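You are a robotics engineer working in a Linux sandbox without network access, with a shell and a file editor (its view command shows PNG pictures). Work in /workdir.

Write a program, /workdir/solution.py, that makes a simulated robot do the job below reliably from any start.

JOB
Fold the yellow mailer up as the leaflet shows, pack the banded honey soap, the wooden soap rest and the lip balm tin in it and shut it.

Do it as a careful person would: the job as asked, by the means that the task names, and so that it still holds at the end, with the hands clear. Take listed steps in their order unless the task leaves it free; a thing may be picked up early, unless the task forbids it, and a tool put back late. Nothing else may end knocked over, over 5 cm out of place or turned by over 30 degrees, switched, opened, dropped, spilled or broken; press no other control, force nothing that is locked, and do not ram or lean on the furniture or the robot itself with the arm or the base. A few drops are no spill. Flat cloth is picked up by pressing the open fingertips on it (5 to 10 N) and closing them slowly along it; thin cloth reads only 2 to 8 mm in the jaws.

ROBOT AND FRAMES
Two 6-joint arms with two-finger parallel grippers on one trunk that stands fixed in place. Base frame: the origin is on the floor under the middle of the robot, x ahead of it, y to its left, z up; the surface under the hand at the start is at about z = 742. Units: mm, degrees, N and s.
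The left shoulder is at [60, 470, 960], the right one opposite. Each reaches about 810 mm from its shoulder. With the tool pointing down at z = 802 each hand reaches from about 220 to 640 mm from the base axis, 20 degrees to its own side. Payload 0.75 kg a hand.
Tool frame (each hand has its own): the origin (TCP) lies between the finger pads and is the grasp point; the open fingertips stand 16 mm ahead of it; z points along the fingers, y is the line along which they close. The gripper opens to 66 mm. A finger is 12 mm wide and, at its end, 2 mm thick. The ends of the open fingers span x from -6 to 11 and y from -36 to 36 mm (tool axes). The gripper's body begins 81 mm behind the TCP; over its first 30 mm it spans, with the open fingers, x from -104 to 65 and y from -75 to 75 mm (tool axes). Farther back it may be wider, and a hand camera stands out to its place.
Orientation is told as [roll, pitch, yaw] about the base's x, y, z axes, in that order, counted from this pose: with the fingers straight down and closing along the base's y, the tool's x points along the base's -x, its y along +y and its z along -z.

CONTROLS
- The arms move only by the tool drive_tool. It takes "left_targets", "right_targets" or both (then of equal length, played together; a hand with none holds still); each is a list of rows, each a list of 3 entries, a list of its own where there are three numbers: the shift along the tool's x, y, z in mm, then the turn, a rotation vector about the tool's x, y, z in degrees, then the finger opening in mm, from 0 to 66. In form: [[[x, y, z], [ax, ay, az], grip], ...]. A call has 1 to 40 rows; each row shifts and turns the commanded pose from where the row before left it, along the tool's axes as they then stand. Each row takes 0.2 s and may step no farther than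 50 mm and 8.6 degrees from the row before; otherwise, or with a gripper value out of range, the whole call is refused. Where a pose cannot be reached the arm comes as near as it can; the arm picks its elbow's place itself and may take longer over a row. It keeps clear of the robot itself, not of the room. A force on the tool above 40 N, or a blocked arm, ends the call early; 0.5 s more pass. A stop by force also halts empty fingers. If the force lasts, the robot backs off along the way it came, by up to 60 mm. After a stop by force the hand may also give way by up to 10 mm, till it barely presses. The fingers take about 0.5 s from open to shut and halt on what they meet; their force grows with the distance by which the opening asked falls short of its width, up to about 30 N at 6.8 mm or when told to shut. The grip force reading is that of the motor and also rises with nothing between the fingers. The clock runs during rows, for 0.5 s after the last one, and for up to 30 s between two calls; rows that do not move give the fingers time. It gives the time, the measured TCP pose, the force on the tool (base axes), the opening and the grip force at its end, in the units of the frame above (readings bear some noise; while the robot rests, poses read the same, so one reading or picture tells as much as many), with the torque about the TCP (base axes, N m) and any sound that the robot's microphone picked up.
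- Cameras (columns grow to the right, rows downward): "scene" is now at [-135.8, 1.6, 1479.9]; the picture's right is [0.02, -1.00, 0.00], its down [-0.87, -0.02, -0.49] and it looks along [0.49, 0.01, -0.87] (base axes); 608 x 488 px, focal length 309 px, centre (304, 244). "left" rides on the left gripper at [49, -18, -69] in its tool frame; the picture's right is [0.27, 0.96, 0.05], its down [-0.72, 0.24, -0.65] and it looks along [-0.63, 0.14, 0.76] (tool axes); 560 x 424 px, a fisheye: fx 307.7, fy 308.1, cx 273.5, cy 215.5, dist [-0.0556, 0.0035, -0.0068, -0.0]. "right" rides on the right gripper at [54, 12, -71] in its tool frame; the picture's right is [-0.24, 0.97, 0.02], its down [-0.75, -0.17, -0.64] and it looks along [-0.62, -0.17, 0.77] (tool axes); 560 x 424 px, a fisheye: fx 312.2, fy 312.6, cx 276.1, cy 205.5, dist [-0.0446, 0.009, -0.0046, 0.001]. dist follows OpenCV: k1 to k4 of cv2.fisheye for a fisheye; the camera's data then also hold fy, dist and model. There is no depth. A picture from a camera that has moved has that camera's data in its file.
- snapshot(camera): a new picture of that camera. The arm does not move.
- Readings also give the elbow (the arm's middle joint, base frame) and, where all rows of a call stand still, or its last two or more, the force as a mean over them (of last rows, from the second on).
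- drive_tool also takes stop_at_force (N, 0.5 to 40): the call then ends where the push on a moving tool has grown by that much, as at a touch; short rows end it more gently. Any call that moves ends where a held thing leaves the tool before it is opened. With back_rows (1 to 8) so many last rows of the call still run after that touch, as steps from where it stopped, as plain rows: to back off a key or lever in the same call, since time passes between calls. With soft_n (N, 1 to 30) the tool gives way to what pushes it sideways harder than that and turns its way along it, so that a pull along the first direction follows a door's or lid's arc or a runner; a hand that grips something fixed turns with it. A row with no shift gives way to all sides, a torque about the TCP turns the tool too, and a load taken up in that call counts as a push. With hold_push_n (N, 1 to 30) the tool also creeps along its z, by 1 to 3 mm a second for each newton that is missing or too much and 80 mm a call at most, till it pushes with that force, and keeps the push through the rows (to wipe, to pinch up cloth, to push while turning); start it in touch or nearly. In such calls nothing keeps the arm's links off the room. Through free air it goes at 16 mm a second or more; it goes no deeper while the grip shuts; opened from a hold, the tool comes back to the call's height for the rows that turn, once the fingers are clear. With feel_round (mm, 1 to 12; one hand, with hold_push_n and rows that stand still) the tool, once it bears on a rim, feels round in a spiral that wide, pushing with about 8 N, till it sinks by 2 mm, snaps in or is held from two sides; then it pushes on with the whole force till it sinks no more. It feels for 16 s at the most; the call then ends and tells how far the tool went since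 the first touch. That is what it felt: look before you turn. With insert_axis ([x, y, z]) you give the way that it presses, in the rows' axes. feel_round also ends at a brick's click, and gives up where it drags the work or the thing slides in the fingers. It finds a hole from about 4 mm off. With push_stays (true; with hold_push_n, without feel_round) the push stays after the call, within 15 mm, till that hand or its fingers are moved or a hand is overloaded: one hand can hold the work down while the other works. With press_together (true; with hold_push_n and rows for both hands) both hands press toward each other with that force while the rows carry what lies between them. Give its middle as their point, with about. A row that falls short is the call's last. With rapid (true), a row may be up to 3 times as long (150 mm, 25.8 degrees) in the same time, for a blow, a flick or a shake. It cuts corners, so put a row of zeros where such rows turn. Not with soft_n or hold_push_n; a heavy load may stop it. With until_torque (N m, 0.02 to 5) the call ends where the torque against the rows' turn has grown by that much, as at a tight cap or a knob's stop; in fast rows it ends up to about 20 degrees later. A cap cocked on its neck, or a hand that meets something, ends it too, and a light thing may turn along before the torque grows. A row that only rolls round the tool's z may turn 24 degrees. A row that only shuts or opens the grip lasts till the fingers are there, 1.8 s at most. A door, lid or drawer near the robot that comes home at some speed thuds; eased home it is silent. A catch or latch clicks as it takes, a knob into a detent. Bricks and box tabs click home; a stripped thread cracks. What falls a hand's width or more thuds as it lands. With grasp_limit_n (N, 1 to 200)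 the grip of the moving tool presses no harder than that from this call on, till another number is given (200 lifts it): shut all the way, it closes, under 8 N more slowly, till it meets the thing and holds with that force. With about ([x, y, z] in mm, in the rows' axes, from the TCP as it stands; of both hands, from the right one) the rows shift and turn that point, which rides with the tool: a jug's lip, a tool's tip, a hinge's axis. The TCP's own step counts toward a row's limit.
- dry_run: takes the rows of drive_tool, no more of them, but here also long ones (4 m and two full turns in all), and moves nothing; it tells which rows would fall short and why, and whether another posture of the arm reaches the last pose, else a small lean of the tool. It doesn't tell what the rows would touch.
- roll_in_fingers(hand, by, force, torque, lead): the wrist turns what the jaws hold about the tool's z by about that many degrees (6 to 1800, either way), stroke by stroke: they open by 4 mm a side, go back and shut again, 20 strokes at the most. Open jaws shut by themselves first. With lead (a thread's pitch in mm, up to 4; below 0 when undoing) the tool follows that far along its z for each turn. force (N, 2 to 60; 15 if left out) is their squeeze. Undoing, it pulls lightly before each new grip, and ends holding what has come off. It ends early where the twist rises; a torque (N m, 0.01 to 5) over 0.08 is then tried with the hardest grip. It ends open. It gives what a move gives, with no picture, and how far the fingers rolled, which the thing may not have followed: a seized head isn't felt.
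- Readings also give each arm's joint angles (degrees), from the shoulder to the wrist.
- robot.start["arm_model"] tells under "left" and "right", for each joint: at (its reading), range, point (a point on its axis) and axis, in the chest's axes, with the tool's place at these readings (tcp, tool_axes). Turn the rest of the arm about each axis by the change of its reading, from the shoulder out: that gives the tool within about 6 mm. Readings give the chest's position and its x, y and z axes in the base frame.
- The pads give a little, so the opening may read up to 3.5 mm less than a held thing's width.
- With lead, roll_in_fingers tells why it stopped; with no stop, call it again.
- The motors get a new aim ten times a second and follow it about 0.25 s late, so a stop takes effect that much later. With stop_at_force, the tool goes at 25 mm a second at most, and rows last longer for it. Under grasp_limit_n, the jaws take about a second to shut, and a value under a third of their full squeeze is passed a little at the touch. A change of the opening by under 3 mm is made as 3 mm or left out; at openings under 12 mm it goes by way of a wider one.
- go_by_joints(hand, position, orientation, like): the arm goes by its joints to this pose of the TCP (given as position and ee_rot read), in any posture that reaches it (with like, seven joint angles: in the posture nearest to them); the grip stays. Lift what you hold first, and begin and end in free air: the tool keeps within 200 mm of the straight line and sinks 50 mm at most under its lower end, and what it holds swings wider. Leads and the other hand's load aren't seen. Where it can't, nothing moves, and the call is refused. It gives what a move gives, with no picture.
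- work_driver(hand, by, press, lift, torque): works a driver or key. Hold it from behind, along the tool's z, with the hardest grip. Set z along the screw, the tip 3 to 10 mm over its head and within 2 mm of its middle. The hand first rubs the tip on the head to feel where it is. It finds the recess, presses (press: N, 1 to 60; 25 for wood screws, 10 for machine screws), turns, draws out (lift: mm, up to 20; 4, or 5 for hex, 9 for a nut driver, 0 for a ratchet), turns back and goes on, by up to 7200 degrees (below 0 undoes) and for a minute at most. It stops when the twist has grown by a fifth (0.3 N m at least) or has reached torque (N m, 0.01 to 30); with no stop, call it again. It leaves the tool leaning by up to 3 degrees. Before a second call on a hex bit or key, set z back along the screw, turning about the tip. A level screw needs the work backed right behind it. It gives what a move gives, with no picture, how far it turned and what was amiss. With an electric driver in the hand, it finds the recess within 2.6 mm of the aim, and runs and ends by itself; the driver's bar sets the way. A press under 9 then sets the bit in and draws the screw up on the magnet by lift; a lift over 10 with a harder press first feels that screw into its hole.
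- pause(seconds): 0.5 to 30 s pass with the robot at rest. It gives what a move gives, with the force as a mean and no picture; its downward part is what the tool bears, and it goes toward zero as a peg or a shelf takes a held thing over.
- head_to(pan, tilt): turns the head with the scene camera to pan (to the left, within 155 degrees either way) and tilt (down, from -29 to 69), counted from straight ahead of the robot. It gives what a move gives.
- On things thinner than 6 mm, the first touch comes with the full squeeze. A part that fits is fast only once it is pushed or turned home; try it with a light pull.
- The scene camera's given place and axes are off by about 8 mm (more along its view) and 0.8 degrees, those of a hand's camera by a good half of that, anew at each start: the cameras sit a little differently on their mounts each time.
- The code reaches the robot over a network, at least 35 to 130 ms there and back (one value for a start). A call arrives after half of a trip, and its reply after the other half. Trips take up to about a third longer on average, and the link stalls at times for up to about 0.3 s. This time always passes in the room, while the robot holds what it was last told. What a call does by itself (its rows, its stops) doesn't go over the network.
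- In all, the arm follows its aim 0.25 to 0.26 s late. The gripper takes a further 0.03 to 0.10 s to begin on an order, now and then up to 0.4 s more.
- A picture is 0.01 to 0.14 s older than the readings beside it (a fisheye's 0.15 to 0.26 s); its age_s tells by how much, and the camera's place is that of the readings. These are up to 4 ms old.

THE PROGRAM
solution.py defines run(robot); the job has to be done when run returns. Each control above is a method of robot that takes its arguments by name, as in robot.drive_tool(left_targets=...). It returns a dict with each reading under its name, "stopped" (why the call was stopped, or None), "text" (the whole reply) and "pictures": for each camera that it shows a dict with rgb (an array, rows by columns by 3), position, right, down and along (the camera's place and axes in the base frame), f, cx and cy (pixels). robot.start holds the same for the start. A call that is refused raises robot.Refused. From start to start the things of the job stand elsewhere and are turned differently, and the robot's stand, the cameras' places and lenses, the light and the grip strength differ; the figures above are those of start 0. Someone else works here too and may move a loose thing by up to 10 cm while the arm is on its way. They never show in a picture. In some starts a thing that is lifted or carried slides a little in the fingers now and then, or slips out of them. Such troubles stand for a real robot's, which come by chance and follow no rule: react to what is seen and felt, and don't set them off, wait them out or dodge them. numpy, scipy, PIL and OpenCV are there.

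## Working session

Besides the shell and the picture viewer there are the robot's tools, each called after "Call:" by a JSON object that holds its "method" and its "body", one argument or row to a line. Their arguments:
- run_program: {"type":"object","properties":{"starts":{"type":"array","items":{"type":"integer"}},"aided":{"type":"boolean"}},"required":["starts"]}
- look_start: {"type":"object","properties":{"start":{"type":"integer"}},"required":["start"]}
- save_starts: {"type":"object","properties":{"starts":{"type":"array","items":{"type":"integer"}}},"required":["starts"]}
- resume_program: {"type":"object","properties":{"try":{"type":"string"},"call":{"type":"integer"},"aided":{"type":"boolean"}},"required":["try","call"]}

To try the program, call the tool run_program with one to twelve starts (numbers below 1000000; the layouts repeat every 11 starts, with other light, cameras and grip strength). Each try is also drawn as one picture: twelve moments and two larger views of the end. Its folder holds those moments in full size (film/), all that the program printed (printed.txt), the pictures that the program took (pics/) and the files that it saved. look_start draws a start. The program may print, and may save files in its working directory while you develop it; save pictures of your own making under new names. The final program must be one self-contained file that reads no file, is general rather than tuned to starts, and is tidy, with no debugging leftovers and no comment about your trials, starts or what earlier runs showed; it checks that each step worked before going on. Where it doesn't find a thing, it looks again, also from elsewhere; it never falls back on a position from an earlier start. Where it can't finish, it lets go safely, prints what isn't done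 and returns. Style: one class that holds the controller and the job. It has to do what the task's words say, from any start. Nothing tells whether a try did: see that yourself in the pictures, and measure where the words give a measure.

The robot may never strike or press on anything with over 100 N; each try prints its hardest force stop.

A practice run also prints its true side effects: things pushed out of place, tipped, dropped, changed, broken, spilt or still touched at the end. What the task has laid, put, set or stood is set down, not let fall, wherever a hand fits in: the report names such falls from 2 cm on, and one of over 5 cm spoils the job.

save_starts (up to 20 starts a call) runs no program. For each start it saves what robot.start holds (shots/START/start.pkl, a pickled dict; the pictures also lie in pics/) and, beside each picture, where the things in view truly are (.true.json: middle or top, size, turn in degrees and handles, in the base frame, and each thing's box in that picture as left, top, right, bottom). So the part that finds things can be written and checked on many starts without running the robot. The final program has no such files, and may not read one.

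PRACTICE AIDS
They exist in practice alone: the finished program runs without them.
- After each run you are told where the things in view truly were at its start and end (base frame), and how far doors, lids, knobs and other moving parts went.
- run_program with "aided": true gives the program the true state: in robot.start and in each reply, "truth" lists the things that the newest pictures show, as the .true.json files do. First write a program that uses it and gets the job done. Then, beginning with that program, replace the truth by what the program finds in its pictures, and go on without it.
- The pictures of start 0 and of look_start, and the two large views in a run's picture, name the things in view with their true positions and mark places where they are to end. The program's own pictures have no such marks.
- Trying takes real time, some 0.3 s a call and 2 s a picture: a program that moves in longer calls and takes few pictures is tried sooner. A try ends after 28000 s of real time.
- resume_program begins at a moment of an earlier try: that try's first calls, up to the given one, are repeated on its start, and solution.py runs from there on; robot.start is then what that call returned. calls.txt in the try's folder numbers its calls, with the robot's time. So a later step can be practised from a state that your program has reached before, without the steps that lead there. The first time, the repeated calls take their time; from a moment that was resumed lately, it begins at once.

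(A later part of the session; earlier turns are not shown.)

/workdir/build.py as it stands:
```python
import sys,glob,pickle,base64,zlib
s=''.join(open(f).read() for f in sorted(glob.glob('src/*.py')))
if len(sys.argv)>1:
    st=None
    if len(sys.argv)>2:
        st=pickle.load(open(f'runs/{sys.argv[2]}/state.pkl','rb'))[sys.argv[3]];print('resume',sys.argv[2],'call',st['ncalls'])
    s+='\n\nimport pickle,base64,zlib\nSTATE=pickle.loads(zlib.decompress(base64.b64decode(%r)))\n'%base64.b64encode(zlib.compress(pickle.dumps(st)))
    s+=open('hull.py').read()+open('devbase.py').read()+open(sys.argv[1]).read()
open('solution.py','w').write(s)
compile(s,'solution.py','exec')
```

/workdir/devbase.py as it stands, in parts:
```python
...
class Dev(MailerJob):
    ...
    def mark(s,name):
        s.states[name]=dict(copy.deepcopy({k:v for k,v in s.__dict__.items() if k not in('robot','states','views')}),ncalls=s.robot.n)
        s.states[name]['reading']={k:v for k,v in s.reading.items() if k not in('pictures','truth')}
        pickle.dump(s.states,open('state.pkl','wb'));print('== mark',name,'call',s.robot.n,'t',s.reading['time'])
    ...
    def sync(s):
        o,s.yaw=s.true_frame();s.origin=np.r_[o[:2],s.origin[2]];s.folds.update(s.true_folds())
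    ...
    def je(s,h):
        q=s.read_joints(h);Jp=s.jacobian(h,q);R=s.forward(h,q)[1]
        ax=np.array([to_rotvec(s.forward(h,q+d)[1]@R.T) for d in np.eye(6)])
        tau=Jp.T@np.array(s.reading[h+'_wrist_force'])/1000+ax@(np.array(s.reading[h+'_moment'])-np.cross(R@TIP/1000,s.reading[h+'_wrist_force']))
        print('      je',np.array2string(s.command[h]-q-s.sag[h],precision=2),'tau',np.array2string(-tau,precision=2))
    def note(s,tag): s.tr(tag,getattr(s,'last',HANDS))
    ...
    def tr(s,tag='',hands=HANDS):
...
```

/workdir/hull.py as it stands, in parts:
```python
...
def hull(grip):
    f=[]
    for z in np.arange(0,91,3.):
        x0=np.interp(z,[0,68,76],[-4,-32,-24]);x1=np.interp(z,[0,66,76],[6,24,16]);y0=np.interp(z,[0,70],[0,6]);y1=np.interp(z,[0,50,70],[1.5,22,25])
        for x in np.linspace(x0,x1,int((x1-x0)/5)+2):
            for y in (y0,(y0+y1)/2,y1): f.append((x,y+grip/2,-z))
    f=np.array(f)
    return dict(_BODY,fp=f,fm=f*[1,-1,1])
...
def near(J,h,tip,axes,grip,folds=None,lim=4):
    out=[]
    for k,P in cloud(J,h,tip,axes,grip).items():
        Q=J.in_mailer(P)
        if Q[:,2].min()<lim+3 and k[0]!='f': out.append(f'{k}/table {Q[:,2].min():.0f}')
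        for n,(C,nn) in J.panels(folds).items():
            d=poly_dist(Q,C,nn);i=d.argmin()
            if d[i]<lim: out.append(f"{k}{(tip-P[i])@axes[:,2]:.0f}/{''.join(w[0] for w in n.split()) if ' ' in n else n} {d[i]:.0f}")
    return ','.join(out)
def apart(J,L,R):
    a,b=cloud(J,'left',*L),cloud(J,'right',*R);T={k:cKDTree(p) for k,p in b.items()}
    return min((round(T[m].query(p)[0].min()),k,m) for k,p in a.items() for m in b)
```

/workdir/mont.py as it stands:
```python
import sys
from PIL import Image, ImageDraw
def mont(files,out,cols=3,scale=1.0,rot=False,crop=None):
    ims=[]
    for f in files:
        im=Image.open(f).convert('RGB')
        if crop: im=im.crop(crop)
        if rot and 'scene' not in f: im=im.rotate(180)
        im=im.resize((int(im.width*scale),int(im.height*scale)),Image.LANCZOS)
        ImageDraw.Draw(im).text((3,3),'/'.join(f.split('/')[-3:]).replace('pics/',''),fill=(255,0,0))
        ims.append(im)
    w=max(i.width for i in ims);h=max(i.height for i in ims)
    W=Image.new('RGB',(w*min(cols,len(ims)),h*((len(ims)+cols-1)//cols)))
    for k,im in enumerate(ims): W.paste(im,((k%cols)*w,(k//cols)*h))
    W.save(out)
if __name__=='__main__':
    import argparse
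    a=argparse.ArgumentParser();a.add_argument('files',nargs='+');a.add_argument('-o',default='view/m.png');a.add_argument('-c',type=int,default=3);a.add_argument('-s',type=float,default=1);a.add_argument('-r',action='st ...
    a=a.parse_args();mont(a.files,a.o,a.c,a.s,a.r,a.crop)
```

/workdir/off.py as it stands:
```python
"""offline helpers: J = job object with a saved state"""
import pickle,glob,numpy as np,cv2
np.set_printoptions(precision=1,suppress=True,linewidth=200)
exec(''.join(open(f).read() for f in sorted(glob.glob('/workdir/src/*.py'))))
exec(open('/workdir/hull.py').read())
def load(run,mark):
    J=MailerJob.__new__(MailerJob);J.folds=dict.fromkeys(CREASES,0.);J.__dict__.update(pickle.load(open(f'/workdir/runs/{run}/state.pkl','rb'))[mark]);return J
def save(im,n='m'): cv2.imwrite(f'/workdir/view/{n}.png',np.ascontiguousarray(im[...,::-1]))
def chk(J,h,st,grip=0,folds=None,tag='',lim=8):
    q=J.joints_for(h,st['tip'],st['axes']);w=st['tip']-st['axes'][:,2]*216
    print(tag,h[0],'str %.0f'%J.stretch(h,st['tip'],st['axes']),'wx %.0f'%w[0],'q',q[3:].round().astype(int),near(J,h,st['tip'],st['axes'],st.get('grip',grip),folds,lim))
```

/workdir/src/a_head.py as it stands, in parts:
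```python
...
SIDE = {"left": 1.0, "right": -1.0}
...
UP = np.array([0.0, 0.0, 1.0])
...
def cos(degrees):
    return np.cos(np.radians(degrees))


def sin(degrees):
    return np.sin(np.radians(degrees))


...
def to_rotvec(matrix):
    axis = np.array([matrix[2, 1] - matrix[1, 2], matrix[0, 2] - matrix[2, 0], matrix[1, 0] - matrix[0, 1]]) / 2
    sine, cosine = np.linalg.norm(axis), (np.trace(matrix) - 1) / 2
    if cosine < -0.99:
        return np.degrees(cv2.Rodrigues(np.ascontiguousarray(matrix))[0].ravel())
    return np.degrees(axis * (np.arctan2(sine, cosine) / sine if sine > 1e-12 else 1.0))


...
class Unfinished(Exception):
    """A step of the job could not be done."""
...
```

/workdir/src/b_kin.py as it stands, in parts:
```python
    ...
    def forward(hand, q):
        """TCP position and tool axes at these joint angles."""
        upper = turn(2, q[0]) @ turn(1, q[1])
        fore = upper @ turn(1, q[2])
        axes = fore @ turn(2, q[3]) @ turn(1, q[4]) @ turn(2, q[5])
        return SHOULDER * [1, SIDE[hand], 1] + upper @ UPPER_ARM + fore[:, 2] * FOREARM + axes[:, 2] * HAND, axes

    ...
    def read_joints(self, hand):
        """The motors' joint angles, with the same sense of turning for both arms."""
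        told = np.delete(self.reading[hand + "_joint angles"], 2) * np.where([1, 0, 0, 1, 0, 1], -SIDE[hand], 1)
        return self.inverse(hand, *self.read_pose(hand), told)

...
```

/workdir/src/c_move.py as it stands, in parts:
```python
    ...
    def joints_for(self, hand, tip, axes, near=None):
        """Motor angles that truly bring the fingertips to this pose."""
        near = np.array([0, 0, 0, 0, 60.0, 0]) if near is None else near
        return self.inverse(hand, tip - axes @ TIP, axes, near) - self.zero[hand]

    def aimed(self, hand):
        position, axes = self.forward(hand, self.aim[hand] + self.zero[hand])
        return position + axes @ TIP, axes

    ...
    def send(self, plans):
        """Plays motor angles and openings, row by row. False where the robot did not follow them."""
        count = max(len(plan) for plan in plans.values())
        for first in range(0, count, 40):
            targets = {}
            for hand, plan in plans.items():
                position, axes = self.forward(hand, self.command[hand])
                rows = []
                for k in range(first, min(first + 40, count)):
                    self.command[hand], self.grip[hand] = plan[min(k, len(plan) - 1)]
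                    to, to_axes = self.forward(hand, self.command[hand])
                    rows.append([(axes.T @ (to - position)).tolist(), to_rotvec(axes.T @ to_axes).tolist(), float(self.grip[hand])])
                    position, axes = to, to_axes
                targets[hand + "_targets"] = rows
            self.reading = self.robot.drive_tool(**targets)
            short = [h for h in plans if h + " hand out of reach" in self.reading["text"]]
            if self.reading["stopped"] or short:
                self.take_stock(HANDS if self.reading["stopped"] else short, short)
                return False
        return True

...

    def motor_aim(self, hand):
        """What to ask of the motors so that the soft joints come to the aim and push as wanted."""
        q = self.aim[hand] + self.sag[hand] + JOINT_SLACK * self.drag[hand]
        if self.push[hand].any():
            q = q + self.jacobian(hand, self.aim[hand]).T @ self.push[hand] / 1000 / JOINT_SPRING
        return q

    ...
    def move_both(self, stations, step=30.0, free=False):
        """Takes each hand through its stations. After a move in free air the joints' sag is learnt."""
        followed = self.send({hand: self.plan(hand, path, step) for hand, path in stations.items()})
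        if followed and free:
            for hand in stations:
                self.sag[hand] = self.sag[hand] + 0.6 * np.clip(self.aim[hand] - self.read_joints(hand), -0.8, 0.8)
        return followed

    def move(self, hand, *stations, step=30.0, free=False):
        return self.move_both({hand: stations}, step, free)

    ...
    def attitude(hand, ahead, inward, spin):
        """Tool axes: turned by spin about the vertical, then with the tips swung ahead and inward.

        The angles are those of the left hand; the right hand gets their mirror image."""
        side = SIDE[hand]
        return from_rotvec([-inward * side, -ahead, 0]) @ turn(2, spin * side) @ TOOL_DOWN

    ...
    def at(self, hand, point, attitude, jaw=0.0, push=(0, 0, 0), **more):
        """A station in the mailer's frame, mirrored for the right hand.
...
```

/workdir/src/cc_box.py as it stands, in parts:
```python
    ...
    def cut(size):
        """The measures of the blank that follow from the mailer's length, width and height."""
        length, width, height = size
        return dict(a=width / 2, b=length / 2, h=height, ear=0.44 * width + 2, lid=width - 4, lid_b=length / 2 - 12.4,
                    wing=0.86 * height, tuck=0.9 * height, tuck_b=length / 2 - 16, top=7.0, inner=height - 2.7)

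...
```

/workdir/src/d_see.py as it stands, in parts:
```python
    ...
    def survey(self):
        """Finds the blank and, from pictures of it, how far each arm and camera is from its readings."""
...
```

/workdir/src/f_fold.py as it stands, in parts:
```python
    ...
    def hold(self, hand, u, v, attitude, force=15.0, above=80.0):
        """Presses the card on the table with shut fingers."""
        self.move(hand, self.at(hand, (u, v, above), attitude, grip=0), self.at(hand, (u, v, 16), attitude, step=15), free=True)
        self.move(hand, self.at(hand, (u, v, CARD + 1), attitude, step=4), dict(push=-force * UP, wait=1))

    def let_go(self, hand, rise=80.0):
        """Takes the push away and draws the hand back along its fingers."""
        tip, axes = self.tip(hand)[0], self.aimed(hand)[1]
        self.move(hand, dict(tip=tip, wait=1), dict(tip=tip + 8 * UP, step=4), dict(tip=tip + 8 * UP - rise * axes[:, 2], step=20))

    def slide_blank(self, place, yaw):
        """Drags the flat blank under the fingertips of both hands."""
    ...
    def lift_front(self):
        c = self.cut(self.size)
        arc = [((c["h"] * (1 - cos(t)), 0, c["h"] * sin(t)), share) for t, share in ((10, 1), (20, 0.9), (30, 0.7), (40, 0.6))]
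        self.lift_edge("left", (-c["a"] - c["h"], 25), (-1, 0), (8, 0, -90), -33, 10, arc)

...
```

Call:
{"method": "run_program", "body": {
  "starts": [0,1],
  "aided": true
}}

```text
start 0: the program crashed; ended at 99 s after 38 calls; force stops 0; side effects: none; picture: runs/014_start0/film.png
truly, at the start (base frame, mm): yellow mailer middle [333.0, -40.0, 744.0], turned -99.0 degrees; banded honey soap middle [450.0, 317.0, 753.0], turned 56.0 degrees; yellow mailer inside top [337.0, -41.0, 745.0], turned -99.0 degrees; wooden soap rest middle [491.0, -316.0, 751.0], turned 89.0 degrees; lip balm tin middle [370.0, -297.0, 752.0], turned -73.0 degrees; yellow mailer left outer wall middle [355.0, 95.0, 744.0], turned to -0.0 degrees (shut 90.0, open 0.0); yellow mailer left wall top middle [360.0, 128.0, 744.0], turned to 0.0 degrees (shut 90.0, open 0.0); yellow mailer left front ear middle [268.0, 99.0, 744.0], turned to -0.0 degrees (shut 90.0, open 0.0); yellow mailer left inner wall middle [365.0, 161.0, 744.0], turned to 0.0 degrees (shut 90.0, open 0.0); yellow mailer left back ear middle [438.0, 72.0, 744.0], turned to 0.0 degrees (shut 90.0, open 0.0); yellow mailer front wall middle [246.0, -26.0, 744.0], turned to 0.0 degrees (shut 90.0, open 0.0); yellow mailer back wall middle [419.0, -55.0, 744.0], turned to -0.0 degrees (shut 90.0, open 0.0); yellow mailer right inner wall middle [300.0, -242.0, 744.0], turned to 0.0 degrees (shut 90.0, open 0.0); yellow mailer right wall top middle [305.0, -209.0, 744.0], turned to 0.0 degrees (shut 90.0, open 0.0); yellow mailer right outer wall middle [311.0, -175.0, 744.0], turned to 0.0 degrees (shut 90.0, open 0.0); yellow mailer left lid wing middle [523.0, 47.0, 744.0], turned to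 0.0 degrees (shut 90.0, open 0.0)
truly, at the end (base frame, mm): yellow mailer middle [358.0, 2.0, 744.0], turned -93.0 degrees; banded honey soap middle [450.0, 317.0, 753.0], turned 56.0 degrees; yellow mailer inside top [363.0, 2.0, 745.0], turned -93.0 degrees; wooden soap rest middle [491.0, -316.0, 751.0], turned 89.0 degrees; lip balm tin middle [370.0, -297.0, 752.0], turned -73.0 degrees; yellow mailer left outer wall middle [365.0, 139.0, 744.0], turned to -0.0 degrees (shut 90.0, open 0.0); yellow mailer left wall top middle [366.0, 173.0, 744.0], turned to 0.1 degrees (shut 90.0, open 0.0); yellow mailer back wall middle [446.0, -2.0, 744.0], turned to -0.0 degrees (shut 90.0, open 0.0); yellow mailer left inner wall middle [368.0, 206.0, 744.0], turned to -0.0 degrees (shut 90.0, open 0.0); yellow mailer left back ear middle [450.0, 126.0, 744.0], turned to 0.0 degrees (shut 90.0, open 0.0); yellow mailer left front ear middle [278.0, 133.0, 744.0], turned to 0.0 degrees (shut 90.0, open 0.0); yellow mailer front wall middle [271.0, 6.0, 744.0], turned to 0.0 degrees (shut 90.0, open 0.0); yellow mailer lid middle [532.0, -6.0, 744.0], turned to 0.0 degrees (shut 90.0, open 0.0); yellow mailer right outer wall middle [352.0, -135.0, 744.0], turned to 0.0 degrees (shut 90.0, open 0.0); yellow mailer right back ear middle [439.0, -129.0, 744.0], turned to 0.0 degrees (shut 90.0, open 0.0); yellow mailer left lid wing middle [538.0, 111.0, 744.0], turned to 0.0 degrees (shut 90.0, open 0.0)
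truly, parts that move: yellow mailer left outer wall turns from 90 (shut) to 0 (open) degrees: -0 at the start, -0 to -0 on the way, -0 at the end; yellow mailer left wall top turns from 90 (shut) to 0 (open) degrees: 0 at the start, 0 to 0.1 on the way, 0.1 at the end; yellow mailer left front ear turns from 90 (shut) to 0 (open) degrees: -0 at the start, -0 to -0 on the way, 0 at the end; yellow mailer left inner wall turns from 90 (shut) to 0 (open) degrees: 0 at the start, 0 to 0 on the way, -0 at the end; yellow mailer left back ear turns from 90 (shut) to 0 (open) degrees: 0 at the start, 0 to 0 on the way, 0 at the end; yellow mailer front wall turns from 90 (shut) to 0 (open) degrees: 0 at the start, 0 to 0 on the way, 0 at the end; yellow mailer back wall turns from 90 (shut) to 0 (open) degrees: -0 at the start, -0 to -0 on the way, -0 at the end; yellow mailer right inner wall turns from 90 (shut) to 0 (open) degrees: 0 at the start, 0 to 0 on the way, -0 at the end
                                                                                                                                                  
Traceback (most recent call last):
  File "solution.py", line 698, in run
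    try: experiment(J)
         ~~~~~~~~~~^^^
  File "solution.py", line 710, in experiment
    J.lift_front();J.note('front');J.sync()
    ~~~~~~~~~~~~^^
  File "solution.py", line 585, in lift_front
    self.lift_edge("left", (-c["a"] - c["h"], 25), (-1, 0), (8, 0, -90), -33, 10, arc)
    ~~~~~~~~~~~~~~^^^^^^^^^^^^^^^^^^^^^^^^^^^^^^^^^^^^^^^^^^^^^^^^^^^^^^^^^^^^^^^^^^^^
  File "solution.py", line 575, in lift_edge
    self.move(hand, at(9 * out - 2 * UP, step=4), at(-2 * UP, push=-2 * out, step=3), dict(push=-force / 2 * out),
    ~~~~~~~~~^^^^^^^^^^^^^^^^^^^^^^^^^^^^^^^^^^^^^^^^^^^^^^^^^^^^^^^^^^^^^^^^^^^^^^^^^^^^^^^^^^^^^^^^^^^^^^^^^^^^^
  File "solution.py", line 223, in move
    return self.move_both({hand: stations}, step, free)
           ~~~~~~~~~~~~~~^^^^^^^^^^^^^^^^^^^^^^^^^^^^^^
  File "solution.py", line 216, in move_both
    followed = self.send({hand: self.plan(hand, path, step) for hand, path in stations.items()})
  File "solution.py", line 682, in send
    r=MailerJob.send(s,plans);s.last=list(plans)
  File "solution.py", line 165, in send
    self.take_stock(HANDS if self.reading["stopped"] else short, short)
    ~~~~~~~~~~~~~~~^^^^^^^^^^^^^^^^^^^^^^^^^^^^^^^^^^^^^^^^^^^^^^^^^^^^
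  File "solution.py", line 172, in take_stock
    self.reading = self.robot.go_by_joints(
                   ~~~~~~~~~~~~~~~~~~~~~~~^
  File "solution.py", line 643, in f
    r=getattr(s.r,k)(**kw);s.n+=1;s.eat(r)
Refused: it found no way there; nothing moved

start 1: the program ran to its end; ended at 149 s after 62 calls; force stops 1, the hardest at 40 N; side effects: cleaner spray tipped; cleaner spray was pushed out of place; gift is still touched; picture: runs/014_start1/film.png
truly, at the start (base frame, mm): yellow mailer middle [423.0, 119.0, 744.0], turned -65.0 degrees; banded honey soap middle [352.0, 433.0, 753.0], turned 85.0 degrees; yellow mailer inside top [426.0, 121.0, 745.0], turned -65.0 degrees; wooden soap rest middle [537.0, -208.0, 751.0], turned -123.0 degrees; lip balm tin middle [364.0, -221.0, 751.0], turned -66.0 degrees; yellow mailer left outer wall middle [366.0, 241.0, 744.0], turned to -0.0 degrees (shut 90.0, open 0.0); yellow mailer right front ear middle [405.0, -26.0, 744.0], turned to -0.0 degrees (shut 90.0, open 0.0); yellow mailer left front ear middle [301.0, 199.0, 744.0], turned to -0.0 degrees (shut 90.0, open 0.0); yellow mailer left wall top middle [353.0, 270.0, 744.0], turned to 0.0 degrees (shut 90.0, open 0.0); yellow mailer left back ear middle [441.0, 264.0, 744.0], turned to 0.0 degrees (shut 90.0, open 0.0); yellow mailer front wall middle [352.0, 86.0, 744.0], turned to -0.0 degrees (shut 90.0, open 0.0); yellow mailer left inner wall middle [339.0, 299.0, 744.0], turned to 0.0 degrees (shut 90.0, open 0.0); yellow mailer back wall middle [495.0, 153.0, 744.0], turned to -0.0 degrees (shut 90.0, open 0.0); yellow mailer right outer wall middle [480.0, -3.0, 744.0], turned to -0.0 degrees (shut 90.0, open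 0.0); yellow mailer right wall top middle [494.0, -32.0, 744.0], turned to 0.0 degrees (shut 90.0, open 0.0); yellow mailer right inner wall middle [507.0, -61.0, 744.0], turned to 0.0 degrees (shut 90.0, open 0.0)
truly, at the end (base frame, mm): yellow mailer middle [425.0, 117.0, 744.0], turned -67.0 degrees; banded honey soap middle [352.0, 433.0, 753.0], turned 85.0 degrees; yellow mailer inside top [429.0, 118.0, 745.0], turned -67.0 degrees; wooden soap rest middle [537.0, -208.0, 751.0], turned -123.0 degrees; lip balm tin middle [364.0, -221.0, 751.0], turned -66.0 degrees; yellow mailer left lid wing middle [526.0, 283.0, 744.0], turned to 0.4 degrees (shut 90.0, open 0.0); yellow mailer right outer wall middle [477.0, -7.0, 744.0], turned to 0.0 degrees (shut 90.0, open 0.0); yellow mailer right front ear middle [401.0, -27.0, 744.0], turned to 0.0 degrees (shut 90.0, open 0.0); yellow mailer front wall middle [353.0, 87.0, 744.0], turned to 0.0 degrees (shut 90.0, open 0.0); yellow mailer left back ear middle [449.0, 261.0, 744.0], turned to 0.0 degrees (shut 90.0, open 0.0); yellow mailer right back ear middle [544.0, 32.0, 744.0], turned to 0.0 degrees (shut 90.0, open 0.0); yellow mailer right inner wall middle [502.0, -66.0, 744.0], turned to -0.0 degrees (shut 90.0, open 0.0); yellow mailer back wall middle [498.0, 147.0, 744.0], turned to -0.0 degrees (shut 90.0, open 0.0); yellow mailer lid middle [569.0, 177.0, 744.0], turned to 0.0 degrees (shut 90.0, open 0.0); yellow mailer tuck flap middle [637.0, 205.0, 744.0], turned to -0.0 degrees (shut 90.0, open 0.0); yellow mailer left outer wall middle [374.0, 241.0, 744.0], turned to 0.0 degrees (shut 90.0, open 0.0)
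truly, parts that move: yellow mailer left outer wall turns from 90 (shut) to 0 (open) degrees: -0 at the start, -0 to -0 on the way, 0 at the end; yellow mailer right front ear turns from 90 (shut) to 0 (open) degrees: -0 at the start, -0 to -0 on the way, 0 at the end; yellow mailer left front ear turns from 90 (shut) to 0 (open) degrees: -0 at the start, -0 to -0 on the way, 0 at the end; yellow mailer left wall top turns from 90 (shut) to 0 (open) degrees: 0 at the start, 0 to 0 on the way, -0 at the end; yellow mailer left back ear turns from 90 (shut) to 0 (open) degrees: 0 at the start, 0 to 0 on the way, 0 at the end; yellow mailer front wall turns from 90 (shut) to 0 (open) degrees: -0 at the start, -0 to -0 on the way, 0 at the end; yellow mailer left inner wall turns from 90 (shut) to 0 (open) degrees: 0 at the start, 0 to 0 on the way, -0 at the end; yellow mailer back wall turns from 90 (shut) to 0 (open) degrees: -0 at the start, -0 to -0 on the way, -0 at the end
```

```bash
cd /workdir && ./p
```

```text
## /workdir/runs/014_start0
13 0.17340174615202267 [334.7 -40.9 745. ] -9.389867880963164 [211.1 113.6 61.2] (array([333., -40., 744.]), -9.0) [212.0, 114.0, 3.0] {'left': array([-0. , -0.2, -0.4, -1. , -0.4, -1.1]), 'right': array([0.1, -0.4, -0. , 0.8, -0.8, -0.7])}
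== mark survey call 30 t 76.3
32 dragged: L[24 142 2] m[4 6 -1] F[1 -3 5] g0 <fp0/low -1,fm-0/low -1> R[21 -134 2] m[1 2 -1] F[-5 -5 8] g0 <fp0/row -1,fm0/row -1> box[0 1 0] y-3 t0 
33 up: box[0 1 0] y-3 t0 
== mark placed call 33 t 88.1
35 hold: R[41 32 47] m[4 22 43] F[-4 -3 39] g0 <> box[0 0 0] y0 t0 
 !! 36 drive_tool ['stopped in row 8 (left hand): the arm was blocked (hand on the other arm); the commanded pose is now the measured one']
 !! 37 drive_tool ['left hand out of reach, approached as far as the arm can: row 7 (row 7: the arm would meet the other arm; short by 4.0 mm and 2.0 degrees)']
. 
Traceback (most recent call last):
 File "solution.py", line 698, in run
 try: experiment(J)
 ~~~~~~~~~~^^^
 File "solution.py", line 710, in experiment
 J.lift_front();J.note('front');J.sync()
 ~~~~~~~~~~~~^^
 File "solution.py", line 585, in lift_front
 self.lift_edge("left", (-c["a"] - c["h"], 25), (-1, 0), (8, 0, -90), -33, 10, arc)
 ~~~~~~~~~~~~~~^^^^^^^^^^^^^^^^^^^^^^^^^^^^^^^^^^^^^^^^^^^^^^^^^^^^^^^^^^^^^^^^^^^^
 File "solution.py", line 575, in lift_edge
 self.move(hand, at(9 * out - 2 * UP, step=4), at(-2 * UP, push=-2 * out, step=3), dict(push=-force / 2 * out),
 ~~~~~~~~~^^^^^^^^^^^^^^^^^^^^^^^^^^^^^^^^^^^^^^^^^^^^^^^^^^^^^^^^^^^^^^^^^^^^^^^^^^^^^^^^^^^^^^^^^^^^^^^^^^^^^
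 File "solution.py", line 223, in move
 return self.move_both({hand: stations}, step, free)
 ~~~~~~~~~~~~~~^^^^^^^^^^^^^^^^^^^^^^^^^^^^^^
 File "solution.py", line 216, in move_both
 followed = self.send({hand: self.plan(hand, path, step) for hand, path in stations.items()})
 File "solution.py", line 682, in send
 r=MailerJob.send(s,plans);s.last=list(plans)
 File "solution.py", line 165, in send
 self.take_stock(HANDS if self.reading["stopped"] else short, short)
 ~~~~~~~~~~~~~~~^^^^^^^^^^^^^^^^^^^^^^^^^^^^^^^^^^^^^^^^^^^^^^^^^^^^
 File "solution.py", line 172, in take_stock
 self.reading = self.robot.go_by_joints(
 ~~~~~~~~~~~~~~~~~~~~~~~^
 File "solution.py", line 643, in f
 r=getattr(s.r,k)(**kw);s.n+=1;s.eat(r)
Refused: it found no way there; nothing moved
## /workdir/runs/014_start1
13 0.18999059227489745 [421.9 123.4 739.4] 25.24015456338574 [212.8 100.4 58.5] (array([423., 119., 744.]), 25.0) [210.0, 99.0, 3.0] {'left': array([0. , 0. , 0.3, 2.2, 0.8, -2. ]), 'right': array([0.9, -0.1, 0. , -1.2, -1.1, 1.4])}
== mark survey call 30 t 73.3
 !! 31 drive_tool ['right hand out of reach, approached as far as the arm can: row 24 (row 24: joint 2 at its end (1 is at the shoulder); short by 11.0 mm and 0.0 degrees)']
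 !! 33 drive_tool ['right hand out of reach, approached as far as the arm can: row 1 (row 1: joint 2 at its end (1 is at the shoulder); short by 5.0 mm and 0.0 degrees)']
 WRIST 34 left [-2.7 39.8 -31.8] [-2.8 48. -44.6]
34 dragged: L[18 254 10] m[-2 118 7] F[1 -1 1] g0 <> R[97 -30 6] m[0 0 0] F[4 5 10] g0 <fp0/row 3,fm0/row 3> box[62 123 0] y25 t0 
 WRIST 35 left [-2.3 56.1 -31.7] [-2.5 62.1 -44.5]
35 up: box[61 122 0] y25 t0 
 !! 36 drive_tool ['right hand out of reach, approached as far as the arm can: row 12 (row 12: joint 2 at its end (1 is at the shoulder); short by 11.0 mm and 0.0 degrees)']
 WRIST 37 left [-2.9 37.2 -14.2] [-2.5 39.8 -31.8]
 !! 38 drive_tool ['right hand out of reach, approached as far as the arm can: row 1 (row 1: joint 2 at its end (1 is at the shoulder); short by 5.0 mm and 0.0 degrees)']
 WRIST 39 left [-2.7 36.5 -14.2] [-2.8 48. -44.6]
39 dragged: L[24 381 23] m[4 245 20] F[0 1 1] g0 <> R[94 -34 6] m[0 0 0] F[4 4 8] g0 <fp-0/row 3,fm0/row 3> box[61 122 0] y25 t0 
 WRIST 40 left [-1.9 55.5 -14.8] [-2.5 62.1 -44.5]
40 up: box[60 120 0] y24 t0 
 !! 41 drive_tool ['right hand out of reach, approached as far as the arm can: row 11 (row 11: joint 2 at its end (1 is at the shoulder); short by 12.0 mm and 0.0 degrees)']
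 WRIST 42 left [-2.4 39.1 6. ] [-2.5 40. -31.8]
 !! 43 drive_tool ['right hand out of reach, approached as far as the arm can: row 1 (row 1: joint 2 at its end (1 is at the shoulder); short by 5.0 mm and 1.0 degrees)']
 WRIST 44 left [-2.4 38.6 6. ] [-2.8 48. -44.6]
44 dragged: L[28 508 36] m[8 373 33] F[2 0 2] g0 <> R[92 -36 6] m[0 0 0] F[1 0 -1] g0 <> box[60 120 0] y24 t0 
 !! 45 drive_tool ['stopped in row 8 (left hand): the force on the tool passed its limit at 40 N (the readings are from after the stop); the commanded pose is now the measured one']
45 up: box[60 120 0] y24 t0 
== mark placed call 45 t 102.8
 !! 46 drive_tool ['right hand out of reach, approached as far as the arm can: row 19 (row 19: joint 2 at its end (1 is at the shoulder); short by 7.0 mm and 6.0 degrees)']
 !! 48 drive_tool ['right hand out of reach, approached as far as the arm can: row 11 (row 11: joint 2 at its end (1 is at the shoulder); short by 4.0 mm and 1.0 degrees)']
49 hold: R[-47 -34 30] m[0 0 0] F[-5 -2 2] g0 <> box[0 0 0] y0 t0 
 !! 50 drive_tool ['stopped in row 19 (left hand): the arm was blocked (hand on the other arm); the commanded pose is now the measured one']
 !! 51 drive_tool ['stopped in row 22 (left hand): the arm was blocked (hand on the other arm); the commanded pose is now the measured one']
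51 touch: L[7 82 31] m[0 0 0] F[0 -2 0] g66 <> box[0 0 0] y0 t0 
 WRIST 52 left [8.4 51.9 -3.1] [8.2 50.8 7.7]
52 lifted: L[16 69 29] m[78 44 -15] F[14 13 -9] g66 <> box[0 0 0] y0 t0 
 !! 53 drive_tool ['stopped in row 3 (left hand): the arm was blocked (hand on the other arm); the commanded pose is now the measured one']
53 front: L[15 69 28] m[0 0 0] F[0 0 1] g66 <> box[0 0 0] y0 t0 
57 hold: R[-21 -75 10] m[2 2 6] F[-9 -5 23] g0 <fp-0/base 2,fm-0/base 3> box[1 1 0] y0 t0 
59 touch: L[172 114 7] m[-1 2 3] F[-4 14 15] g66 <fp0/llw -1> box[2 1 0] y0 t0 
60 lifted: L[155 89 53] m[-12 -19 0] F[0 -1 -2] g66 <> box[4 -1 0] y-1 t0 
61 lid: L[164 117 49] m[-2 -3 -2] F[3 -2 -1] g66 <> box[4 -1 0] y-1 t0 
62 : box[4 -1 0] y-1 t0 
== mark lid call 62 t 148.5
. 
```

```bash
cd /workdir && python3 - <<'E'
s=open('src/c_move.py').read()
i=s.index('            short = [h for h in plans');j=s.index('    def motor_aim')
s=s[:i]+'''            if self.reading["stopped"] or "out of reach" in self.reading["text"]:
                raise Unfinished("a hand was stopped on its way")
        return True

'''+s[j:]
s+='''
    def aside(self, *hands):
        """Lifts hands over the work and takes them to their own sides."""
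        self.move_both({h: [dict(tip=self.aimed(h)[0] + 30 * UP),
                            dict(tip=np.array([320.0, 300.0 * SIDE[h], self.origin[2] + 150]), axes=self.attitude(h, 0, 0, -60))]
                        for h in hands}, step=40, free=True)

'''
open('src/c_move.py','w').write(s)
E
cat > e5.py <<'E'

def experiment(J):
    c=J.cut(J.size);a,b,H,E=c['a'],c['b'],c['h'],c['ear']
    J.aside('left')
    J.hold('right',a-15,-10,(0,25,-90));J.note('hold')
    J.move('left',J.at('left',(-a-H+24,150,100),(8,0,-90),grip=66))
    J.lift_front();J.note('front');J.sync()
    J.aside('left')
    J.let_go('right');J.sync()
    J.mark('front')
    J.hold('right',20,b+H+20,(0,0,-90),20);J.note('hold');J.sync()
    h='left';att=(20,0,-90);v=40
    def P(r,t,**k): return J.at(h,(-a-r*cos(t),v,r*sin(t)+1.5),att,**k)
    J.move(h,J.at(h,(-a-H-10,v,60),att,grip=0),P(H+10,3,step=10),free=True)
    for t in list(range(10,171,20))+[175]+list(range(165,70,-15)):
        J.move(h,P(H-12,t,wait=3),step=5);J.tr(t,[h]);print('     ',J.reading['left_mean force'],np.round(J.command[h][0]-J.read_joints(h)[0]-J.sag[h][0],2))
E
python3 build.py e5.py 014_start0 placed
cat > t.py <<'E'
from off import *
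J=load('014_start0','placed');c=J.cut(J.size);a,b,H=c['a'],c['b'],c['h']
R=J.at('right',(a-15,-10,3),(0,25,-90));chk(J,'right',R)
for p in ((-a-H-9,25,0),(-a-H+14,25,40)):
  L=J.at('left',p,(8,0,-90),-33);chk(J,'left',L,66);print(apart(J,(L['tip'],L['axes'],66),(R['tip'],R['axes'],0)))
chk(J,'left',J.at('left',(-a-H-10,40,3),(20,0,-90)))
E
python3 t.py
```

```text
resume 014_start0 call 33
 r str 515 wx 397 q [ 24  39 -54] fp-0/base -1,fm-0/base -1
 l str 473 wx 237 q [11 49 20] fp0/base 7,fp-0/fw 6,fm0/fw 8
(3, 'rail', 'rail')
 l str 486 wx 260 q [10 55 24] 
(3, 'fp', 'rail')
 l str 432 wx 160 q [31 42 -4] fp-0/fw 7
```

```bash
cd /workdir && cat > e5.py <<'E'

def dry(J,h,st):
    p,R=J.forward(h,J.command[h]);q=J.joints_for(h,st['tip'],st['axes']);p2,R2=J.forward(h,q)
    t=J.robot.dry_run(**{h+'_targets':[[(R.T@(p2-p)).tolist(),to_rotvec(R.T@R2).tolist(),0]]})['text']
    return t[t.find('('):][:100] if 'short' in t and '(' in t else 'ok'
def experiment(J):
    c=J.cut(J.size);a,b,H,E=c['a'],c['b'],c['h'],c['ear']
    J.aside('left','right')
    for y in (0,100,200,300):
        for z in (750,800):
            r=[dry(J,'left',dict(tip=np.array([260.,y,z]),axes=J.attitude('left',l,0,-90))) for l in (10,15,20,30)]
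            print(y,z,[x=='ok' for x in r],r[-1])
    J.hold('right',a-15,-10,(-8,25,0));J.note('hold')
    J.move('left',J.at('left',(-a-H+24,150,100),(8,0,-90),grip=66))
    J.mark('held')
    J.lift_front();J.note('front');J.sync()
    J.aside('left')
    J.let_go('right');J.sync()
    J.mark('front')
    J.hold('right',20,b+H+20,(0,0,-60),20);J.note('hold');J.sync()
    h='left';att=(8,0,-90);v=40
    def P(r,t,jaw=-20,**k): return J.at(h,(-a-r*cos(t),v,r*sin(t)+1.5),att,jaw,**k)
    J.move(h,J.at(h,(-a-H+10,v,60),att,grip=40),P(H+10,5,step=10),free=True)
    for t in list(range(20,171,20))+[170]+list(range(155,70,-20)):
        J.move(h,P(H-10,t,wait=3),step=5);J.tr(t,[h]);print('     ',J.reading['left_mean force'],np.round(J.command[h][0]-J.read_joints(h)[0]-J.sag[h][0],2))
E
sed -i 's/(-c\["a"\] - c\["h"\], 25)/(-c["a"] - c["h"], 35)/' src/f_fold.py
python3 build.py e5.py 014_start0 placed
sed -i 's/(0,25,-90)/(-8,25,0)/; s/,25,0),(-a-H+14,25,40)/,35,0),(-a-H+14,35,40)/' t.py; python3 t.py
```

```text
resume 014_start0 call 33
 r str 534 wx 426 q [29 50 33] fp0/base -1,fm0/base -1,fm9/bw 7
 l str 464 wx 238 q [11 47 20] fp0/base 7,fp-0/fw 6,fm0/fw 8
(28, 'rail', 'cam')
 l str 477 wx 261 q [10 54 24] 
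(25, 'fp', 'cam')
 l str 432 wx 160 q [31 42 -4] fp-0/fw 7
```

Call:
{"method": "resume_program", "body": {
  "try": "014_start0",
  "call": 33,
  "aided": true
}}

```text
start 0: the program ran to its end; ended at 151 s after 59 calls; force stops 0; side effects: gift right inner is still touched; picture: runs/015_start0/film.png
truly, at the start (base frame, mm): yellow mailer middle [333.0, -40.0, 744.0], turned -99.0 degrees; banded honey soap middle [450.0, 317.0, 753.0], turned 56.0 degrees; yellow mailer inside top [337.0, -41.0, 745.0], turned -99.0 degrees; wooden soap rest middle [491.0, -316.0, 751.0], turned 89.0 degrees; lip balm tin middle [370.0, -297.0, 752.0], turned -73.0 degrees; yellow mailer left outer wall middle [355.0, 95.0, 744.0], turned to -0.0 degrees (shut 90.0, open 0.0); yellow mailer left wall top middle [360.0, 128.0, 744.0], turned to 0.0 degrees (shut 90.0, open 0.0); yellow mailer left front ear middle [268.0, 99.0, 744.0], turned to -0.0 degrees (shut 90.0, open 0.0); yellow mailer left inner wall middle [365.0, 161.0, 744.0], turned to 0.0 degrees (shut 90.0, open 0.0); yellow mailer left back ear middle [438.0, 72.0, 744.0], turned to 0.0 degrees (shut 90.0, open 0.0); yellow mailer front wall middle [246.0, -26.0, 744.0], turned to 0.0 degrees (shut 90.0, open 0.0); yellow mailer back wall middle [419.0, -55.0, 744.0], turned to -0.0 degrees (shut 90.0, open 0.0); yellow mailer right inner wall middle [300.0, -242.0, 744.0], turned to 0.0 degrees (shut 90.0, open 0.0); yellow mailer right wall top middle [305.0, -209.0, 744.0], turned to 0.0 degrees (shut 90.0, open 0.0); yellow mailer right outer wall middle [311.0, -175.0, 744.0], turned to 0.0 degrees (shut 90.0, open 0.0); yellow mailer left lid wing middle [523.0, 47.0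, 744.0], turned to 0.0 degrees (shut 90.0, open 0.0)
truly, at the end (base frame, mm): yellow mailer middle [372.0, 2.0, 744.0], turned -96.0 degrees; banded honey soap middle [450.0, 317.0, 753.0], turned 56.0 degrees; yellow mailer inside top [377.0, 2.0, 745.0], turned -96.0 degrees; wooden soap rest middle [491.0, -316.0, 751.0], turned 89.0 degrees; lip balm tin middle [370.0, -297.0, 752.0], turned -73.0 degrees; yellow mailer right inner wall middle [350.0, -201.0, 744.0], turned to 0.3 degrees (shut 90.0, open 0.0); yellow mailer right wall top middle [353.0, -167.0, 744.0], turned to -0.2 degrees (shut 90.0, open 0.0); yellow mailer right outer wall middle [357.0, -134.0, 744.0], turned to -0.0 degrees (shut 90.0, open 0.0); yellow mailer front wall middle [285.0, 12.0, 744.0], turned to 0.1 degrees (shut 90.0, open 0.0); yellow mailer right back ear middle [444.0, -134.0, 744.0], turned to 0.1 degrees (shut 90.0, open 0.0); yellow mailer left front ear middle [301.0, 139.0, 744.0], turned to 0.3 degrees (shut 90.0, open 0.0); yellow mailer right front ear middle [272.0, -115.0, 744.0], turned to 0.3 degrees (shut 90.0, open 0.0); yellow mailer left outer wall middle [387.0, 138.0, 744.0], turned to 0.3 degrees (shut 90.0, open 0.0); yellow mailer left wall top middle [391.0, 172.0, 744.0], turned to 0.0 degrees (shut 90.0, open 0.0); yellow mailer back wall middle [459.0, -8.0, 744.0], turned to -0.0 degrees (shut 90.0, open 0.0); yellow mailer right lid wing middle [532.0, -134.0, 744.0], turned to 0.0 degrees (shut 90.0, open 0.0)
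truly, parts that move: yellow mailer left outer wall turns from 90 (shut) to 0 (open) degrees: -0 at the start, -0 to 0.3 on the way, 0.3 at the end; yellow mailer left wall top turns from 90 (shut) to 0 (open) degrees: 0 at the start, 0 to 0.1 on the way, 0 at the end; yellow mailer left front ear turns from 90 (shut) to 0 (open) degrees: -0 at the start, -0 to 0.3 on the way, 0.3 at the end; yellow mailer left inner wall turns from 90 (shut) to 0 (open) degrees: 0 at the start, 0 to 0 on the way, -0 at the end; yellow mailer left back ear turns from 90 (shut) to 0 (open) degrees: 0 at the start, 0 to 0 on the way, 0 at the end; yellow mailer front wall turns from 90 (shut) to 0 (open) degrees: 0 at the start, 0 to 0.1 on the way, 0.1 at the end; yellow mailer back wall turns from 90 (shut) to 0 (open) degrees: -0 at the start, -0 to -0 on the way, -0 at the end; yellow mailer right inner wall turns from 90 (shut) to 0 (open) degrees: 0 at the start, 0 to 0.3 on the way, 0.3 at the end
```

```bash
cd /workdir && ./p
```

```text
## /workdir/runs/015_start0
0 750 [False, False, False, False] (row 1: the arm would meet the robot's body; short by 75.0 mm and 9.0 degrees; no clear posture reac
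0 800 [True, True, True, True] ok
100 750 [False, False, False, False] (row 1: the arm would meet the robot's body; short by 57.0 mm and 9.0 degrees; no clear posture reac
100 800 [True, True, True, True] ok
200 750 [False, False, False, False] (row 1: the arm would meet the robot's body; short by 43.0 mm and 9.0 degrees; no clear posture reac
200 800 [True, True, True, True] ok
300 750 [False, False, False, False] (row 1: the arm would meet the robot's body; short by 38.0 mm and 9.0 degrees; no clear posture reac
300 800 [True, True, True, True] ok
68 hold: R[42 10 3] m[0 0 -1] F[-2 -4 21] g0 <fp-0/base -1,fm-0/base -1> box[0 0 0] y0 t0 
== mark held call 69 t 101.4
71 touch: L[-83 35 3] m[3 0 1] F[-16 3 10] g66 <fm3/fw -1> box[1 0 0] y0 t0 
72 lifted: L[-44 46 47] m[27 11 1] F[0 0 -2] g66 <> box[13 0 0] y-3 t0 
73 front: L[-83 34 42] m[0 -1 -2] F[2 -3 -2] g66 <> box[13 0 0] y-3 t0 
== mark front call 75 t 114.8
77 hold: R[19 -188 2] m[-1 -1 -2] F[1 -1 28] g0 <fp0/riw -1,fm0/riw -1> box[0 0 0] y0 t0 
79 20: L[-86 38 22] m[-1 -2 1] F[-1 2 1] g40 <> box[0 0 0] y0 t0 
 [-1.01, 2.28, 0.38] 0.24
80 40: L[-77 37 38] m[-1 -3 0] F[0 -1 -2] g40 <> box[0 0 0] y0 t0 
 [0.19, -0.43, -1.84] 0.29
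81 60: L[-64 37 48] m[-2 -3 -1] F[1 0 -2] g40 <> box[0 0 0] y0 t0 
 [-0.03, -0.15, -1.71] 0.34
82 80: L[-47 37 55] m[-1 -3 0] F[-2 2 0] g40 <> box[0 0 0] y0 t0 
 [-1.3, 2.68, 0.46] 0.34
83 100: L[-29 37 55] m[-1 -3 0] F[-1 3 0] g40 <> box[0 0 0] y0 t0 
 [-1.48, 2.64, 0.04] 0.33
84 120: L[-12 36 50] m[-1 -4 1] F[-3 2 0] g40 <> box[0 0 0] y0 t0 
 [-1.41, 2.63, 0.55] 0.31
85 140: L[1 37 38] m[-1 -3 1] F[-2 2 0] g40 <> box[0 0 0] y0 t0 
 [-1.82, 2.19, 0.47] 0.33
86 160: L[10 36 23] m[-1 -4 1] F[-2 2 1] g40 <> box[0 0 0] y0 t0 
 [-1.76, 2.5, 0.76] 0.25
87 170: L[12 36 15] m[-1 -4 1] F[-2 3 1] g40 <> box[0 0 0] y0 t0 
 [-1.65, 2.15, 0.97] 0.24
88 155: L[8 38 25] m[-1 -2 -1] F[4 -4 -1] g40 <> box[0 0 0] y0 t0 
 [2.44, -3.2, -1.87] -0.03
89 135: L[-2 38 39] m[-1 -2 -2] F[2 -2 -3] g40 <> box[0 0 0] y0 t0 
 [2.26, -3.14, -1.58] -0.05
90 115: L[-15 37 50] m[0 -3 -1] F[3 -3 -1] g40 <> box[0 0 0] y0 t0 
 [2.36, -2.85, -1.3] 0.09
91 95: L[-33 38 55] m[0 -2 -1] F[3 -4 -2] g40 <> box[0 0 0] y0 t0 
 [1.94, -3.33, -0.96] 0.16
92 75: L[-50 39 53] m[0 -1 -1] F[2 -2 -1] g40 <> box[0 0 0] y0 t0 
 [1.75, -3.26, -1.14] 0.06
. 
```

```bash
cd /workdir && ls runs/014_start0/pics | grep png | tr '\n' ' '; python3 mont.py runs/015_start0/film/03* runs/014_start0/pics/014_left.png runs/014_start0/pics/016_left.png -c 3 -s 0.9
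```

```text
000_left.png 000_right.png 000_scene.png 005_scene.png 007_left.png 010_left.png 012_left.png 015_left.png 017_left.png 020_left.png 024_right.png 027_right.png 029_right.png 032_right.png 034_right.png 037_right.png Traceback (most recent call last):
  File "/workdir/mont.py", line 19, in <module>
    a=a.parse_args();mont(a.files,a.o,a.c,a.s,a.r,a.crop)
                     ~~~~^^^^^^^^^^^^^^^^^^^^^^^^^^^^^^^^
  File "/workdir/mont.py", line 6, in mont
    im=Image.open(f).convert('RGB')
       ~~~~~~~~~~^^^
    fp = builtins.open(filename, "rb")
FileNotFoundError: [Errno 2] No such file or directory: 'runs/014_start0/pics/014_left.png'
```

View /workdir/view/m.png

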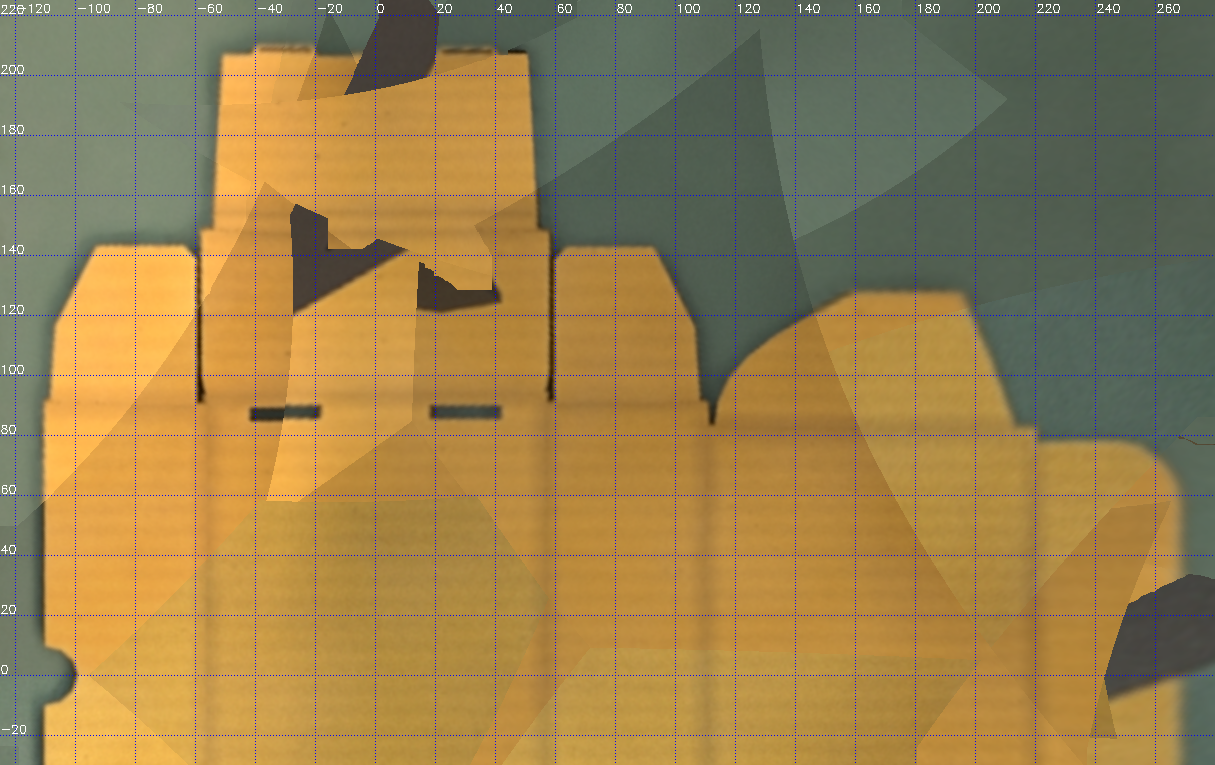

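```bash
cd /workdir && python3 mont.py runs/015_start0/film/03* runs/014_start0/pics/007_left.png runs/014_start0/pics/012_left.png -c 3 -s 0.9
```

```text
(no output)
```

View /workdir/view/m.png

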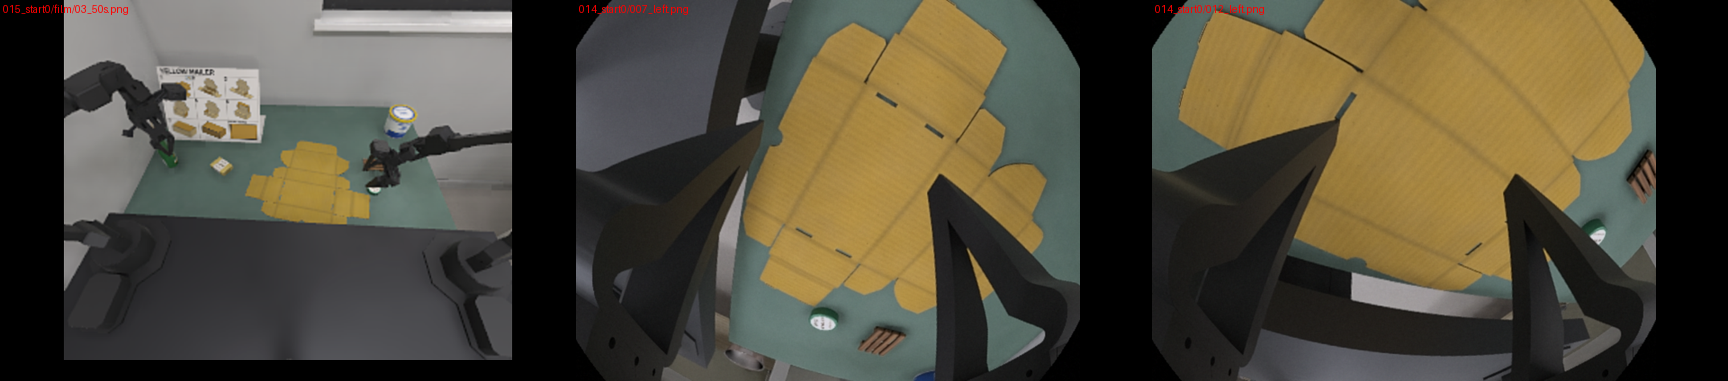

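```bash
cd /workdir
python3 - <<'E'
s=open('hull.py').read()
s=s.replace("        for n,(C,nn) in J.panels","        d=np.hypot(np.maximum(P[:,0]-170,0),np.maximum(np.abs(P[:,2]-815)-20,0)).min()\n        if d<lim+6: out.append(f'{k}/PLAT {d:.0f}')\n        for n,(C,nn) in J.panels")
open('hull.py','w').write(s)
E
cat > e5.py <<'E'

def experiment(J):
    c=J.cut(J.size);a,b,H,E=c['a'],c['b'],c['h'],c['ear']
    J.origin[2]-=2
    J.slide_blank(np.array([425.,-20]),-5);J.sync()
    J.aside('left')
    J.hold('right',a-15,-10,(0,30,0),22);J.note('hold')
    J.move('left',J.at('left',(-a-H+24,150,100),(8,0,-90),grip=66))
    J.mark('held');h='left';v=30
    for lean,down,f in ((5,0,8),(15,5,8),(30,15,8),(45,15,8),(45,25,10)):
        J.sync();print('--',lean,down,f);att=(lean,0,-90)
        P=lambda du,z,**k:J.at(h,(-a-H+du,v,z),att,-33,**k)
        J.move(h,P(-8,40),P(-8,12,step=10),free=True)
        J.move(h,P(-8,0,step=4),P(0,0,step=3,push=(2,0,0)),P(0,0,push=(2,0,-down)));J.tr('touch',[h])
        J.move_both({h:[P(0,0,push=(f/2+down*.25,0,-down)),P(0,0,push=(f+down*.5,0,-down))],'right':[dict(push=(-4,0,-22))]});J.tr('push',[h]);J.je(h)
        for z in (1,4,8,14):
            J.move(h,P(0,z,push=(f,0,0)),step=3);J.tr(z,[h])
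        J.move_both({h:[P(-10,16,step=5)],'right':[dict(push=(0,0,-22))]});J.tr('off',[])
        if J.robot.T['front wall']['now']>1:
            att=(0,0,-90);J.move(h,P(8,30),P(8,0,step=5),P(8,30));J.tr('flat',[])
E
python3 build.py e5.py 014_start0 placed
```

```text
resume 014_start0 call 33
```

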